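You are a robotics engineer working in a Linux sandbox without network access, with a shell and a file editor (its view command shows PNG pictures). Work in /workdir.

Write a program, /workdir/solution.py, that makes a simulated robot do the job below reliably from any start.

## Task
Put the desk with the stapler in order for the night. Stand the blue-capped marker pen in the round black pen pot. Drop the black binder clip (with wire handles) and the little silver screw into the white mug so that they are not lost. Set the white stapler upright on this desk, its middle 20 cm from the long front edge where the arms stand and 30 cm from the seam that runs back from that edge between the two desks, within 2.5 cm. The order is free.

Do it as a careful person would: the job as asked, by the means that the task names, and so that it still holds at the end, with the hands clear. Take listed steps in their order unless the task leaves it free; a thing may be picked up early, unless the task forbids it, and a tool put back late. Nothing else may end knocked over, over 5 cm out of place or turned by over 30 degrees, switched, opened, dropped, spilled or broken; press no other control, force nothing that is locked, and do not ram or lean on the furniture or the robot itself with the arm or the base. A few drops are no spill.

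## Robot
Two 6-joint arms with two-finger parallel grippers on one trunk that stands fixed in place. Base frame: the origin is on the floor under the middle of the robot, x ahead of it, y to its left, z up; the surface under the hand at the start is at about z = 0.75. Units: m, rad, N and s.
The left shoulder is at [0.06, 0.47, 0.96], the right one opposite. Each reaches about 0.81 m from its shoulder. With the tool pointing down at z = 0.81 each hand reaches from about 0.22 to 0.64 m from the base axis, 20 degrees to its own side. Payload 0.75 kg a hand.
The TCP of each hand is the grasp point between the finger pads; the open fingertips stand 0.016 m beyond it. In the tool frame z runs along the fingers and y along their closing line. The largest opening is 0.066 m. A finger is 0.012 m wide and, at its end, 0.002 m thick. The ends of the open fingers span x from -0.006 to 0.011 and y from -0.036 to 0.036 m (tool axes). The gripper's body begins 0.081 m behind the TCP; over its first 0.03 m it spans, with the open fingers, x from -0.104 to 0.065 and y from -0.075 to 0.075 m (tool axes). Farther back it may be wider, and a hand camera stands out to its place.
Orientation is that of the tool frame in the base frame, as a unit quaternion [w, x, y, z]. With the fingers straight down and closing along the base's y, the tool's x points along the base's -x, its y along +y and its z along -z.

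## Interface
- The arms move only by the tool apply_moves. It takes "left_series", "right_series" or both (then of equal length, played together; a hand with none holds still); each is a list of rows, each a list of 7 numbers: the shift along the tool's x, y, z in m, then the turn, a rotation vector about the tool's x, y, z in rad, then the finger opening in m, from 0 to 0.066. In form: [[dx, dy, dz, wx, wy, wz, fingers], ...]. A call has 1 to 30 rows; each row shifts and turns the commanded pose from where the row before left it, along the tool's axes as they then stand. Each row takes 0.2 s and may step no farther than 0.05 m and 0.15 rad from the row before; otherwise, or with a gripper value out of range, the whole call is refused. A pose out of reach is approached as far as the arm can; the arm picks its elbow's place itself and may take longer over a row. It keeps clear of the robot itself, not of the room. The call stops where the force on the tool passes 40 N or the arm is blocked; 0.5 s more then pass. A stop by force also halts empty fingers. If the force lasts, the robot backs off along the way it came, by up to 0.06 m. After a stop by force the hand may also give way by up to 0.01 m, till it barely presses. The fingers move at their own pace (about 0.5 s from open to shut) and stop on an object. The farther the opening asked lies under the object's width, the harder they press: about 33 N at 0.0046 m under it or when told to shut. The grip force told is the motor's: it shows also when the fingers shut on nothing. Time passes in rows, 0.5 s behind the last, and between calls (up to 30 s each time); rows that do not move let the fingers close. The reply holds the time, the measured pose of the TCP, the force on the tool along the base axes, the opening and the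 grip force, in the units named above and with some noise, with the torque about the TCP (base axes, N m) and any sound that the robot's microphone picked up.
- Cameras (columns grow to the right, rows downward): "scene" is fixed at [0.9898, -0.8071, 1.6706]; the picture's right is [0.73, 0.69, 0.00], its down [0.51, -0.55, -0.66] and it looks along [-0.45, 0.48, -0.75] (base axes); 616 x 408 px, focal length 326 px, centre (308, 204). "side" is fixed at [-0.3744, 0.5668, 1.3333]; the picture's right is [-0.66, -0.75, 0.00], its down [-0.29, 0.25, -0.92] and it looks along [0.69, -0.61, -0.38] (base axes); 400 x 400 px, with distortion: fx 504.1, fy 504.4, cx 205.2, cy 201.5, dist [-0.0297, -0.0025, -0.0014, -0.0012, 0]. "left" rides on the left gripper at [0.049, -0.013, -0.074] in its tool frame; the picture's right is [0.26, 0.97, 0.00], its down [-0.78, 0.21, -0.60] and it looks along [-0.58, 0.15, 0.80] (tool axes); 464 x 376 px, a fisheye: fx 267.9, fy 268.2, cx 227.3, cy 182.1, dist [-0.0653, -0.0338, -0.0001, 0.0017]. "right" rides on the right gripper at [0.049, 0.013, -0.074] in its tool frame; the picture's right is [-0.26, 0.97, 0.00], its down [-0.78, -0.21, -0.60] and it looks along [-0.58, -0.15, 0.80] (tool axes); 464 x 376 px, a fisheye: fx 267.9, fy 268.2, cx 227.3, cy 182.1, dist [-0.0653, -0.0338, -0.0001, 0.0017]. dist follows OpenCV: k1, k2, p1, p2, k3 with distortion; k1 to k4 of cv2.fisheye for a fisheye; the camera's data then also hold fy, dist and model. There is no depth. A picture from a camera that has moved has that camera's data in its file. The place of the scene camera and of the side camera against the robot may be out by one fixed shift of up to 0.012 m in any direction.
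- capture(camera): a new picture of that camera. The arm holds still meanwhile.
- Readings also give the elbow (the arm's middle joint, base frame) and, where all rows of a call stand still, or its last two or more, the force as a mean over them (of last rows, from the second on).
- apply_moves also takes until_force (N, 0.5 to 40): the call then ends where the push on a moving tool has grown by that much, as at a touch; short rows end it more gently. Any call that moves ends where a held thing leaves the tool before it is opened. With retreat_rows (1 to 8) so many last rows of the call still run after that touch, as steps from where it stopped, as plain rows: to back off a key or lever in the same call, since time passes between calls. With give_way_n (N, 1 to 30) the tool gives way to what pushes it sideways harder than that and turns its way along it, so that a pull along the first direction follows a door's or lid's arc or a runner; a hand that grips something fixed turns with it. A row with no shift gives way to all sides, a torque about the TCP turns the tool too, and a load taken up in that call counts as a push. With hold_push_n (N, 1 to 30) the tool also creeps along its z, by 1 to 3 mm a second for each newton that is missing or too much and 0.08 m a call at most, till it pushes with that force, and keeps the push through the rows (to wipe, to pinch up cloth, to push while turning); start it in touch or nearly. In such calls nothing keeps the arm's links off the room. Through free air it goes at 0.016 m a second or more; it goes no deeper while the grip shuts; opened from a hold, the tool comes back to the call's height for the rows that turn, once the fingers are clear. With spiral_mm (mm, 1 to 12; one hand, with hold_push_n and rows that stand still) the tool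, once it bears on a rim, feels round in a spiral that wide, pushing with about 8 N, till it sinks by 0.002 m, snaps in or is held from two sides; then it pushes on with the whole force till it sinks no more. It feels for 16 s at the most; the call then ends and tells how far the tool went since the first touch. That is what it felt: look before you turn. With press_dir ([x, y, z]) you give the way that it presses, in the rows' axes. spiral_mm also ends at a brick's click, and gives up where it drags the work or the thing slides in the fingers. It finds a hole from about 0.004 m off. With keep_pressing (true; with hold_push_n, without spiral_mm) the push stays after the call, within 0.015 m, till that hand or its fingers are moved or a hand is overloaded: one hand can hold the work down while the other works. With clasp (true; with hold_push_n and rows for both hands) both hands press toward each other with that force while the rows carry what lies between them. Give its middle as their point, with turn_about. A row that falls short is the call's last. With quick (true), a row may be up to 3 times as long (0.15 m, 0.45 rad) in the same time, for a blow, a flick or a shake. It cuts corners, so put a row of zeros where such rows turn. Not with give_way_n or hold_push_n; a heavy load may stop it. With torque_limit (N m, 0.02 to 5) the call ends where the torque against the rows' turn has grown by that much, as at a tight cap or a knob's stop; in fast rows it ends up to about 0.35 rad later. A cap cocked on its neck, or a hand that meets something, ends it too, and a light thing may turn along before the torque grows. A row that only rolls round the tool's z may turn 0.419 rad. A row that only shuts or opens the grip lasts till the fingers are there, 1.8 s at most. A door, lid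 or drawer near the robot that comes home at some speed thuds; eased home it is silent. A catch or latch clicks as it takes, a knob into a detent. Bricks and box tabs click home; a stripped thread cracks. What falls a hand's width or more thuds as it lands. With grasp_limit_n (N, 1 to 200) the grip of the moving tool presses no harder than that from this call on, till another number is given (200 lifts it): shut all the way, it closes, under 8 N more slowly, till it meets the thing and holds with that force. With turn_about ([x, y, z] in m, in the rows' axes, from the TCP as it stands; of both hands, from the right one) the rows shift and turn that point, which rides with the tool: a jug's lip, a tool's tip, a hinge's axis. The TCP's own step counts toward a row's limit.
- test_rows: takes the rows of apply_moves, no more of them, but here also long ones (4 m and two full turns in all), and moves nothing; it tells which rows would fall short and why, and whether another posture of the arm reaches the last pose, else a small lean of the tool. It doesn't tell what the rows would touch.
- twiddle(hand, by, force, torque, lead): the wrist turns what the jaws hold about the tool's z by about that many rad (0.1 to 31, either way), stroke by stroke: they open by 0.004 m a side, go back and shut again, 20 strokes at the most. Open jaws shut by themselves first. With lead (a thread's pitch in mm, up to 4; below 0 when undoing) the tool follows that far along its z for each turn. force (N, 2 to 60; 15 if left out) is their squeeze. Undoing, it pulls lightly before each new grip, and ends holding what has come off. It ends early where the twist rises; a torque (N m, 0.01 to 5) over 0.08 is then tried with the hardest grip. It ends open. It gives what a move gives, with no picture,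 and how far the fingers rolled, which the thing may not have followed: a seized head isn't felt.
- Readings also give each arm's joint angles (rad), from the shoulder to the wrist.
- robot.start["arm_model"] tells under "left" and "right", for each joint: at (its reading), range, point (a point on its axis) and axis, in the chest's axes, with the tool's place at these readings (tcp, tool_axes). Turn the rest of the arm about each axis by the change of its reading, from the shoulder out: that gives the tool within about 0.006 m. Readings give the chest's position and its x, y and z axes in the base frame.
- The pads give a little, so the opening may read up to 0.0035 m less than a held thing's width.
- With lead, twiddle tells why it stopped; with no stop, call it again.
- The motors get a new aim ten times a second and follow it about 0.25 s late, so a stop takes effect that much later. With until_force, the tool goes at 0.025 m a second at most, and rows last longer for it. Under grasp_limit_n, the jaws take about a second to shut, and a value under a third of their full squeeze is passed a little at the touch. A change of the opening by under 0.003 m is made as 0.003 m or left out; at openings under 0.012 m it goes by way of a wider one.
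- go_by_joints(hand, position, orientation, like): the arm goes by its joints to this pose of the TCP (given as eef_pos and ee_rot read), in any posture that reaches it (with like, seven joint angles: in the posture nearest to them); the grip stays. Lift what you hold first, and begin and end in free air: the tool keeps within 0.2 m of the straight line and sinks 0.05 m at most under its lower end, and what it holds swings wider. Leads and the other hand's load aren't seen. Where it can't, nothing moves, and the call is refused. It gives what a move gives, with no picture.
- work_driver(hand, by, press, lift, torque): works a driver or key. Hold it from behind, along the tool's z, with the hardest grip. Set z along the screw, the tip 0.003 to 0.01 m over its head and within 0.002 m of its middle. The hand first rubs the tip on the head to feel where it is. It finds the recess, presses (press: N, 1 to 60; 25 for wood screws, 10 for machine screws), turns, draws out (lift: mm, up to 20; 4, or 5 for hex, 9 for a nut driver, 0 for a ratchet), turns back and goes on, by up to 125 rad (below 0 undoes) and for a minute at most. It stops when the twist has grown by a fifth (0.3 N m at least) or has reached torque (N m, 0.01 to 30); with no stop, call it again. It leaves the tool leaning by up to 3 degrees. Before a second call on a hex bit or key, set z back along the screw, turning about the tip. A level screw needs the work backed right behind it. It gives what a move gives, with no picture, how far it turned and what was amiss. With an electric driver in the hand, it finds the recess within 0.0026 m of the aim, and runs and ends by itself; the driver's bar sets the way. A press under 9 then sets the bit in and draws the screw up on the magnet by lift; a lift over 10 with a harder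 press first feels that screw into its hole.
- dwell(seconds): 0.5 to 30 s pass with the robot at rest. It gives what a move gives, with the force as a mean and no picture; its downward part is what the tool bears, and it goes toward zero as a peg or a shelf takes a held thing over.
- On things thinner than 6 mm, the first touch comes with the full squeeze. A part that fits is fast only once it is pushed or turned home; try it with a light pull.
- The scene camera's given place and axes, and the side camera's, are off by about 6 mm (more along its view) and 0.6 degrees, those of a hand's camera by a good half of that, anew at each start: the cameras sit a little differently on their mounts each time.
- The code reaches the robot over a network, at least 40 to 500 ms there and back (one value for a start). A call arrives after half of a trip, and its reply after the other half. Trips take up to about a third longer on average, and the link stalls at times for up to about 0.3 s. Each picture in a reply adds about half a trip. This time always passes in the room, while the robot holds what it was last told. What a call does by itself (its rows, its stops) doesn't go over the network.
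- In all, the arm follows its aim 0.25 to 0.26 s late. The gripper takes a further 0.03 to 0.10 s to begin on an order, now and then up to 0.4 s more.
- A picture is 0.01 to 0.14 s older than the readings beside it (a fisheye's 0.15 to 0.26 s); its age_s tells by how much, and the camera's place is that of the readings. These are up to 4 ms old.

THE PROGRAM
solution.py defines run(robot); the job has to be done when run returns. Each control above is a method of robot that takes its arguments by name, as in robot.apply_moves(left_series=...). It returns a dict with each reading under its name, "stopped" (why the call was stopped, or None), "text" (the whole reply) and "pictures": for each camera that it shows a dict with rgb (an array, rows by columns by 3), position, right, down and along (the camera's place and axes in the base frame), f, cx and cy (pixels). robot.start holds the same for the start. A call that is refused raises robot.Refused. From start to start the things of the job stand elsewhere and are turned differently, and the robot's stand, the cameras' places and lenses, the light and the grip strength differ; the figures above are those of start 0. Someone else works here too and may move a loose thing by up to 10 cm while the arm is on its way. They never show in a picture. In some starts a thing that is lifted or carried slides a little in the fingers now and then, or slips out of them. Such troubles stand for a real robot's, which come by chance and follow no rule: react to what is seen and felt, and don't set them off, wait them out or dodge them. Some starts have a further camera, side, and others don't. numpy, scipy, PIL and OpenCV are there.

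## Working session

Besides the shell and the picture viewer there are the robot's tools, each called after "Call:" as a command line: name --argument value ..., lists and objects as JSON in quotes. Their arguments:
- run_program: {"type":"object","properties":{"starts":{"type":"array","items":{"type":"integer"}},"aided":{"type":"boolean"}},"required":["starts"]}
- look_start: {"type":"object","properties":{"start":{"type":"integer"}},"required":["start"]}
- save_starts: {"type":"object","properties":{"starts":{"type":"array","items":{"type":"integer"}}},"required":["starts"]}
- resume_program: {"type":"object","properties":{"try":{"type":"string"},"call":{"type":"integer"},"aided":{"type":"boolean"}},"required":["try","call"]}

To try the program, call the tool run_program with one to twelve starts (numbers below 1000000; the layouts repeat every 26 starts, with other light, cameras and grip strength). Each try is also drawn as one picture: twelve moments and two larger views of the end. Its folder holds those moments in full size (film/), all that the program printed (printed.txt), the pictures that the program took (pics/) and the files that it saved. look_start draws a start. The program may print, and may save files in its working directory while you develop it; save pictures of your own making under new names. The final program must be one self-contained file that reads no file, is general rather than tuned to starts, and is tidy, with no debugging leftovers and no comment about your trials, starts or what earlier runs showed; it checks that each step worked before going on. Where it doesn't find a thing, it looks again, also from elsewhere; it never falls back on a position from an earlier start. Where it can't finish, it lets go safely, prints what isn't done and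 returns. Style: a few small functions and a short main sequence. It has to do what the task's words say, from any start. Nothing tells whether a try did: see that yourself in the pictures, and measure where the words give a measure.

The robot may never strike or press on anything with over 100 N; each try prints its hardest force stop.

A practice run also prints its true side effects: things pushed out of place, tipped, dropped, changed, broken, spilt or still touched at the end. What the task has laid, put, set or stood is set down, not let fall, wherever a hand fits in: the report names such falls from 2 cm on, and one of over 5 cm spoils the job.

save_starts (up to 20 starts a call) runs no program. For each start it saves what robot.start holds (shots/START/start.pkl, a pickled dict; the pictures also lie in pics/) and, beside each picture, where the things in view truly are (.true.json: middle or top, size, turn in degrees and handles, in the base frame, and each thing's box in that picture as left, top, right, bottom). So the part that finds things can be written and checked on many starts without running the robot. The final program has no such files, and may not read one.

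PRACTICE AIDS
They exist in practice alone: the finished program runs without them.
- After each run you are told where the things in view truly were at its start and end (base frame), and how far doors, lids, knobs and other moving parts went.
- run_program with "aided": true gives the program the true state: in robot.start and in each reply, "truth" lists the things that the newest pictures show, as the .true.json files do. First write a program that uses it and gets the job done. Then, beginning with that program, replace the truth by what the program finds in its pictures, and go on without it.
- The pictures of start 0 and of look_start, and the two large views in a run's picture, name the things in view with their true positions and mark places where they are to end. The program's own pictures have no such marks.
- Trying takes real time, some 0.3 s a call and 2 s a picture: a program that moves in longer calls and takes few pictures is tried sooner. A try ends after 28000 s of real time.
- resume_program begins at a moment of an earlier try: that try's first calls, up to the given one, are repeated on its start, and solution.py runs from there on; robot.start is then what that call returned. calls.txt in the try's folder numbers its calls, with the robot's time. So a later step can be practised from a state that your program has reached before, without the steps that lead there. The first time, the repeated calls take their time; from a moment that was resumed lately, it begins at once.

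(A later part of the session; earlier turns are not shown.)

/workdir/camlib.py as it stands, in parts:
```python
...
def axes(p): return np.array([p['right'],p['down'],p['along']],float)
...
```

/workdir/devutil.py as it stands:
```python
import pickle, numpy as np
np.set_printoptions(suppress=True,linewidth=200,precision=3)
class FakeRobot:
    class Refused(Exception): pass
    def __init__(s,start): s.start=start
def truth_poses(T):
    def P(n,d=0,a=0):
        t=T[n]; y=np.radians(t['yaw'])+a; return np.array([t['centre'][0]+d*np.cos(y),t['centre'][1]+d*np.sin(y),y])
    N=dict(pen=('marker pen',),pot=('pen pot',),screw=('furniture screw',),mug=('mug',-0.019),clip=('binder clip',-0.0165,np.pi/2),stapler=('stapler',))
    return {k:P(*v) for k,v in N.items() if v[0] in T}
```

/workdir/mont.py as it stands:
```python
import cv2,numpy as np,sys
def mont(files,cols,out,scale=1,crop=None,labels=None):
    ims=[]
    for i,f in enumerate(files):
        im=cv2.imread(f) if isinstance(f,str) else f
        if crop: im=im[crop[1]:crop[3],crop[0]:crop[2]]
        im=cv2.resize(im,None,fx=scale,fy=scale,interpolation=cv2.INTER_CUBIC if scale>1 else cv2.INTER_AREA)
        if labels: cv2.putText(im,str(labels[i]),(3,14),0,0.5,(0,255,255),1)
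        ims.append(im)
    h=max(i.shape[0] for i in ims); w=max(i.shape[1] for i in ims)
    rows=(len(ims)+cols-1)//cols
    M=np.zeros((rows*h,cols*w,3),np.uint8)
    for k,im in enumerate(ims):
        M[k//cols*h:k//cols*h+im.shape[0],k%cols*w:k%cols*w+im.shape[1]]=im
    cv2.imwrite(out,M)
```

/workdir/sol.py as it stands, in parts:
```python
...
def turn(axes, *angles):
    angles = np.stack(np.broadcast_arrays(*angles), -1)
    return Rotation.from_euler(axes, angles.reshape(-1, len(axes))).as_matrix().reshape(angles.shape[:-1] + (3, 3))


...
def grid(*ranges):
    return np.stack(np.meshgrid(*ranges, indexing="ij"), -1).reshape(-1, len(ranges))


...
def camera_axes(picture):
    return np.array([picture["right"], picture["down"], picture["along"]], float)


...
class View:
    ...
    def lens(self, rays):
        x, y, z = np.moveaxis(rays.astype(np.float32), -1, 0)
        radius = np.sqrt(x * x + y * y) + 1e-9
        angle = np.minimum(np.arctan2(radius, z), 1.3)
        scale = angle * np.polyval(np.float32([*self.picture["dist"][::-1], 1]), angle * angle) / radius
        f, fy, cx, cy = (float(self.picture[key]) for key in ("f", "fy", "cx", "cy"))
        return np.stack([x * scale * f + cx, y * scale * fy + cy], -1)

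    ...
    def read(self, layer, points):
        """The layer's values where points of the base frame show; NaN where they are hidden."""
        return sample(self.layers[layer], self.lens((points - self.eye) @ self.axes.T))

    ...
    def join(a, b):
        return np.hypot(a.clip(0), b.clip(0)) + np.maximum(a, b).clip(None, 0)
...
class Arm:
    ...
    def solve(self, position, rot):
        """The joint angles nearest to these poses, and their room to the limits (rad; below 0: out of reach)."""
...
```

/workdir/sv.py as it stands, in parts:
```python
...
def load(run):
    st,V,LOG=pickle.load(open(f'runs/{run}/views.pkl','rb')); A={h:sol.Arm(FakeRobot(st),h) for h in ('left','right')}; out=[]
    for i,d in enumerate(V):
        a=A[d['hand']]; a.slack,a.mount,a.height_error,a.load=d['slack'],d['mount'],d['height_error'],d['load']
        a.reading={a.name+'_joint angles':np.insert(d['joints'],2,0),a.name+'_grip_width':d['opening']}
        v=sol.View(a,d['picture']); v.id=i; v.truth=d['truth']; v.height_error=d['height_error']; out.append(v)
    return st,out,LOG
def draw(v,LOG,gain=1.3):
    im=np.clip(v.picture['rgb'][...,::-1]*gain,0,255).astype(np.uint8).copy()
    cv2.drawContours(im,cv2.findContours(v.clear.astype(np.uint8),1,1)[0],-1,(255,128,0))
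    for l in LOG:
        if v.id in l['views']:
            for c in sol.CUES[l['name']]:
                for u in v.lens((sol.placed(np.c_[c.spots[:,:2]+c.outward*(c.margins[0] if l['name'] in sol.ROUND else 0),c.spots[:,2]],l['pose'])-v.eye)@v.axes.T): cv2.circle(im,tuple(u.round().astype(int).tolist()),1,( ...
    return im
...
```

View /workdir/v/a.png

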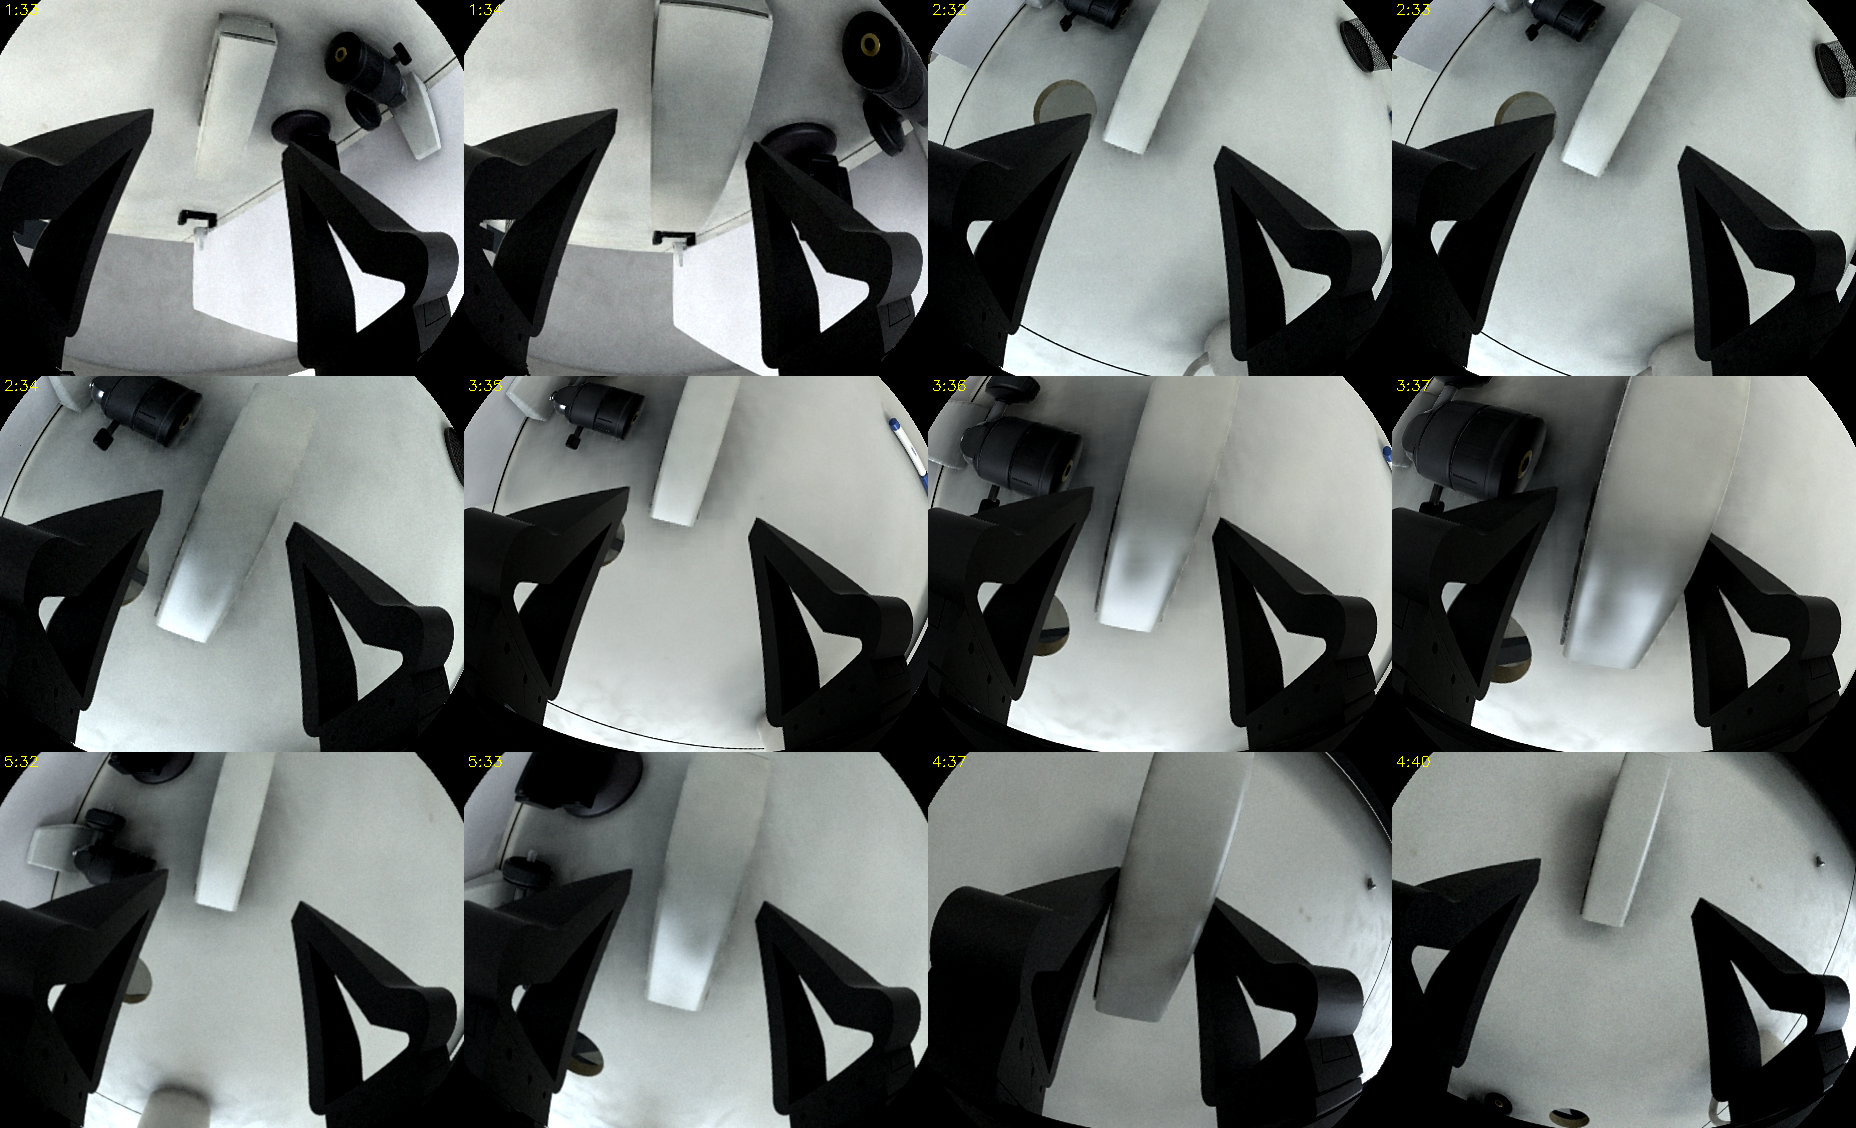

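```bash
cd /workdir && cat > t15.py <<'E'
import sv,sol,sys,cv2
from devutil import *
from mont import mont
ims=[];lab=[]
def crops(V,p,tag,n=6):
    P=np.r_[p[:2],0.755]; o=[]
    for v in V:
        u=v.lens((P-v.eye)@v.axes.T); d=np.linalg.norm(P-v.eye)
        if np.isfinite(v.read('grey',P[None])[0]): o.append((d,u,v))
    o=sorted(o,key=lambda a:a[0])[:n]
    for d,u,v in o:
        k=int(0.03/d*268); c=cv2.getRectSubPix(v.picture['rgb'],(2*k,2*k),tuple(map(float,u)))
        ims.append(cv2.resize(np.clip(c[...,::-1]*1.4,0,255).astype(np.uint8),(200,200),interpolation=cv2.INTER_CUBIC)); lab.append(f'{tag} {v.id} {d:.2f}')
    for _ in range(n-len(o)): ims.append(np.zeros((200,200,3),np.uint8)); lab.append('')
st,V,LOG=sv.load('007_start2'); crops(V[:12],[0.285,-0.237],'F',4); crops(V[:12],[0.337,0.21],'T',4)
st,V,LOG=sv.load('008_start6'); crops(V[:12],[0.39,0.452],'F',4); crops(V[:12],[0.194,0.383],'T',4)
for run,ids in (('008_start6',[25,26,27]),('008_start5',[30,31]),('008_start4',[30,31,32]),('007_start2',[25,26]),('007_start3',[25,26,27]),('008_start1',[22,23,24])):
    st,V,LOG=sv.load(run)
    for i in ids: crops([V[i]],[l for l in LOG if l['views']==[i]][0]['pose'],'T',1)
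mont(ims,8,'v/a.png',labels=lab)
E
python3 t15.py
```

```text
(no output)
```

View /workdir/v/a.png

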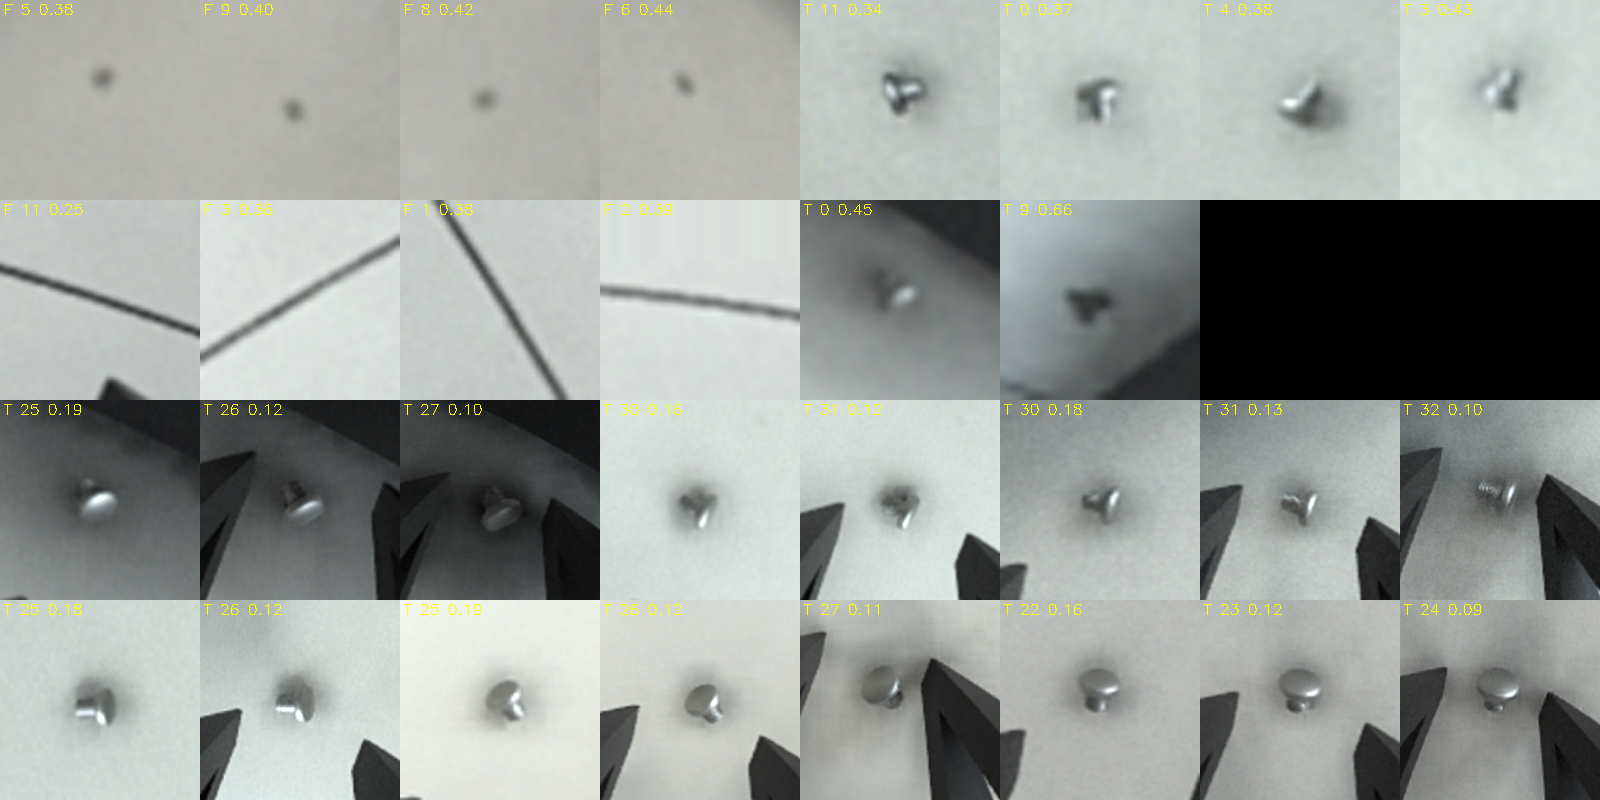

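```bash
cd /workdir && cat > t16.py <<'E'
import sv,sol,sys,cv2,json,glob
from devutil import *
from scipy.spatial.transform import Rotation as R
P={}
for s in range(13):
    T={}
    for f in glob.glob(f'shots/{s}/pics/*.true.json'):
        d=json.load(open(f)); 
        for t in (d if isinstance(d,list) else d.get('things',d.get('truth'))): T[t['name']]=t
    for n,p in truth_poses(T).items(): P.setdefault(n,[]).append(p)
for n,p in P.items(): p=np.array(p); print(n,len(p),p.min(0)[:2],p.max(0)[:2]); 
print(np.array(P['screw'])[:,:2].T)
st,V,LOG=sv.load('008_start6')
def cover(poses):
    xs,ys=np.arange(0.17,0.75,0.03),np.arange(0.62,-0.47,-0.03); pts=np.insert(sol.grid(xs,ys),2,0.756,1); W=[]
    for v0 in (V[0],V[5]):
        a=v0.arm; side=np.sign(a.shoulder[1])
        for x,y,yaw in poses:
            rot=sol.turn('ZY',side*np.radians(yaw),0.35)@sol.DOWN; pos=np.array([x,side*y,1.04]); j,room=a.solve(pos,rot)
            if room<0.1: print('tight',x,y,yaw,room)
            v0.eye,v0.axes=pos+rot@a.mount,a.camera_axes@rot.T
            s=pts-v0.eye; d=np.linalg.norm(s,axis=1); ok=np.isfinite(v0.read('grey',pts))&(d<0.6)&(s@v0.axes[2]>0.6*d)
            t=(0.85-0.756)/(v0.eye[2]-0.756); ok&=pts[:,0]+t*(v0.eye[0]-pts[:,0])>0.19
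            W.append(ok*np.minimum(0.35/d,1)**3)
    W=np.sum(W,0).reshape(len(xs),-1)
    print('     '+''.join('%3d'%(y*100) for y in ys))
    for x,r in zip(xs[::-1],W[::-1]): print('%.2f '%x+''.join('%3d'%(w*10) for w in r))
cover(sol.SURVEY)
cover(((0.40,0.15,0),(0.50,0.38,-45),(0.50,0.30,-90),(0.40,0.42,-135),(0.40,0.10,-135),(0.38,0.30,150),(0.45,0.35,45)))
E
python3 t16.py
```

```text
pen 13 [ 0.227 -0.16 ] [0.362 0.101]
pot 13 [ 0.355 -0.264] [ 0.644 -0.022]
screw 13 [0.196 0.106] [0.425 0.397]
mug 13 [0.347 0.224] [0.564 0.451]
clip 13 [ 0.395 -0.078] [0.598 0.191]
stapler 13 [0.57  0.073] [0.672 0.238]
[[0.312 0.404 0.34  0.32  0.251 0.377 0.196 0.237 0.279 0.404 0.355 0.241 0.425]
 [0.106 0.201 0.217 0.268 0.397 0.168 0.377 0.395 0.17  0.309 0.335 0.392 0.183]]
tight 0.5 0.38 -45 0.04030138799253402
tight 0.5 0.38 -45 0.08264303164721198
      62 59 55 52 49 46 43 40 37 34 31 28 25 22 19 16 13 10  7  4  1 -1 -4 -7-10-13-16-19-22-25-28-31-34-37-40-43-46
0.74   3  3  3  3  3  7 10 10 15 15 15 15 10  9 11 14 14 13 11 10 10 13 13 10 13 14 14 11  9  9 10 15 15 15 14 10  9
0.71   3  3  3  3  4  8 11 11 17 17 17 11 11 12 12 16 15 15 17 15 14 16 15 17 19 15 16 12 12 11 11 16 17 16 16 11 10
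0.68   3  4  8  4  4  9  9 18 18 19 19 12 12 14 13 17 22 21 18 18 16 13 16 18 19 21 22 13 14 14 12 18 18 18 18 18  9
0.65   4  4  9  9  5 10 10 20 20 21 21 14 13 13 18 24 24 25 18 17 15 15 15 14 18 23 24 25 18 19 20 20 21 20 20 19 10
0.62   4  4  5 10 11 11 18 18 22 23 23 22 21 21 19 24 26 24 16 16 16 16 16 16 16 25 26 24 20 21 22 22 23 22 22 18 17
0.59   4  5  5  6 18 19 19 20 24 25 24 24 23 22 27 22 21 22 17 17 17 17 17 17 17 18 17 27 22 23 24 24 25 24 24 20 19
0.56   4  5  5  6 19 20 21 21 26 26 26 26 25 24 24 18 20 19 13 18 18 18 18 18 14 20 18 19 25 25 26 26 26 26 21 21 20
0.53   5  5  6 13 20 21 22 22 23 28 28 27 21 26 20 20 21 21 14 14 19 19 13 14 14 21 20 20 20 21 27 28 28 28 23 22 21
0.50   5  5  6 13 14 22 23 23 24 29 29 22 21 21 21 21 22 22 15 14 14 13 14 14 15 22 21 21 21 21 22 29 29 29 23 23 22
0.47   5  5 13 14 14 22 23 24 24 24 30 29 22 22 22 22 23 15 15 21 21 21 14 15 15 23 22 22 22 28 21 30 30 24 24 23 22
0.44   7 14 13 14 15 22 23 24 24 24 30 28 28 28 22 22 27 24 25 21 21 21 21 25 19 27 22 28 28 28 28 22 30 24 24 23 23
0.41  13 14 15 17 18 26 27 23 23 23 35 35 21 21 31 31 32 32 25 33 33 33 33 25 23 31 21 21 21 21 28 36 30 24 23 23 27
0.38   8  8  9 17 18 19 27 28 28 34 34 27 30 24 25 25 25 31 29 26 26 29 31 31 31 27 25 25 24 27 28 35 34 29 28 27 26
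0.35   7  8  9 10 11 18 25 26 27 33 35 36 29 29 29 24 24 28 28 28 30 28 28 28 28 24 24 30 30 30 29 34 33 32 27 26 25
0.32   7  8  9 10 10  4 24 25 26 31 33 34 28 28 28 20 27 23 27 27 29 29 27 27 23 20 20 28 28 28 34 34 31 31 25 17  9
0.29   7  8  8  9 10  4  9 17 24 29 31 32 26 27 27 19 19 25 22 26 28 28 26 26 18 19 19 20 27 27 32 32 29 29 16  9  9
0.26   7  7  8  9  3  3  8  9 16 27 29 29 25 25 19 18 14 14 20 24 26 26 24 20 14 18 18 19 25 25 30 30 27 26  9  9  3
0.23   6  7  7  2  3  3  4  8  9 19 25 27 27 13 13 13 13 13  7 13 13 15 13  7  7 13 13 13 13 23 28 27 25  9  9  4  3
0.20   6  6  7  2  3  3  3  4  4 12 18 21 21 12  6  6  6  6  6  6 11 11  6  6  6  6  6  6  6 17 21 19 13  8  4  3  3
0.17   3  4  2  2  2  3  3  3  4  4 13 12  9  6  6  6  6  6  6  6 10  4  6  6  6  6  6  6  6  9 14 12  8  4  4  3  3
tight 0.4 0.15 0 0.020515312602084723
tight 0.5 0.38 -45 0.04030138799253402
tight 0.38 0.3 150 -0.040263270833482245
tight 0.4 0.15 0 0.06234897448310939
tight 0.5 0.38 -45 0.08264303164721198
tight 0.38 0.3 150 -0.1458355344741218
      62 59 55 52 49 46 43 40 37 34 31 28 25 22 19 16 13 10  7  4  1 -1 -4 -7-10-13-16-19-22-25-28-31-34-37-40-43-46
0.74   5  6  6  6  7 11  7  8 14 15 14 14  9  9 11 14 17 13 11 13 13 13 13 13 11 17 14 11  9  9  9 14 14 14 14  9  7
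0.71   6  6  6  7  7 12  8  8 16 16 16 11 10 12 12 15 19 15 17 18 14 16 15 18 19 19 19 12 12 10 11 16 16 16 16  8  8
0.68   6  7 11  7 12 13 14 15 15 18 18 12 12 13 13 21 25 24 22 20 16 13 16 20 23 25 26 13 13 13 12 18 18 18 18 15 13
0.65   7  7 12 13 14 15 15 22 17 20 20 13 13 12 17 29 28 26 22 22 15 15 15 19 26 28 29 30 18 19 19 20 20 20 17 22 15
0.62   7  8  9 15 21 16 28 29 19 22 22 22 21 20 24 28 27 29 21 20 16 16 16 21 25 29 28 29 25 21 21 22 22 22 23 29 27
0.59   8  9  9 16 27 29 30 32 32 26 24 23 23 28 32 27 26 27 22 22 17 17 17 22 27 24 22 28 28 22 23 24 30 26 32 31 30
0.56   8  9 14 22 29 31 33 34 35 35 32 32 31 25 30 24 25 25 24 18 18 18 18 24 24 25 24 25 31 26 31 32 32 35 34 33 32
0.53   8 13 15 23 31 33 35 36 37 37 42 33 35 40 33 32 33 31 30 18 23 26 18 25 31 32 32 33 34 35 28 34 37 37 37 35 34
0.50  12 13 22 24 26 34 36 37 38 39 38 37 36 35 35 34 34 33 31 19 21 21 22 24 33 34 34 35 35 36 37 44 39 39 38 37 35
0.47   9 16 18 19 26 35 37 38 39 40 39 38 37 37 36 35 36 34 28 28 28 28 22 23 34 35 35 36 37 37 37 45 40 40 39 38 36
0.44   5 19 20 20 21 29 30 39 40 40 39 37 43 37 40 39 41 39 37 29 29 29 29 29 32 40 39 40 43 44 44 32 40 40 39 31 30
0.41  11 14 15 22 24 32 34 35 44 39 45 44 36 36 45 48 39 42 42 35 35 43 35 34 37 40 38 38 36 36 43 45 40 40 31 34 33
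0.38   6  8  9 16 17 25 33 34 43 49 50 42 45 39 38 35 38 40 35 35 36 39 41 41 40 40 35 38 39 42 43 50 50 44 35 33 32
0.35   5  8  9 10 10 18 31 40 41 47 50 50 44 43 43 31 37 37 37 37 37 37 37 38 37 37 37 36 43 44 44 48 48 47 41 32 30
0.32   5  8  9  9 10  9 36 38 39 44 47 48 42 41 35 27 40 36 36 36 36 38 36 36 36 32 29 35 42 42 48 48 45 44 38 30 15
0.29   5  8  8  9  8  8 20 29 36 41 44 45 39 39 33 19 27 38 35 35 35 37 35 35 31 27 21 26 33 39 45 45 42 41 36 21 14
0.26   5  7 12  6  7 13 19 27 28 38 41 41 36 31 18 18 16 21 33 33 33 33 33 33 21 20 18 18 31 37 42 41 39 38 21 19 13
0.23   4  8 11  6 11 12 13 19 25 30 36 38 38 19 13 13 13 15 16 19 19 19 19 16 15 15 13 13 19 34 38 38 35 20 19 13 12
0.20   7  7  5  9 10 11 12 13 14 27 28 30 31 17 12  6  6  8  8  9 16 16  9  8  8  6  6 12 17 22 31 28 28 18 13 12 11
0.17   6  7  6  6  9 10 11 12 12 13 22 26 19 10  5  5  5  6  8  8 11  7  8  8  8  5  5  5 10 19 28 26 17 12 12 11 10
```

```bash
cd /workdir && python3 - <<'E'
import sv,cv2,numpy as np
from mont import mont
ims=[];lab=[]
for run,ids in (('008_start4',[17,18,19,21]),('008_start5',[15,17,18,19]),('008_start1',[17,20,25,29])):
    st,V,LOG=sv.load(run)
    for i in ids: ims.append(sv.draw(V[i],[],1.4)); lab.append(f'{run[-1]}:{i}')
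mont(ims,4,'v/a.png',labels=lab)
E
```

```text
(no output)
```

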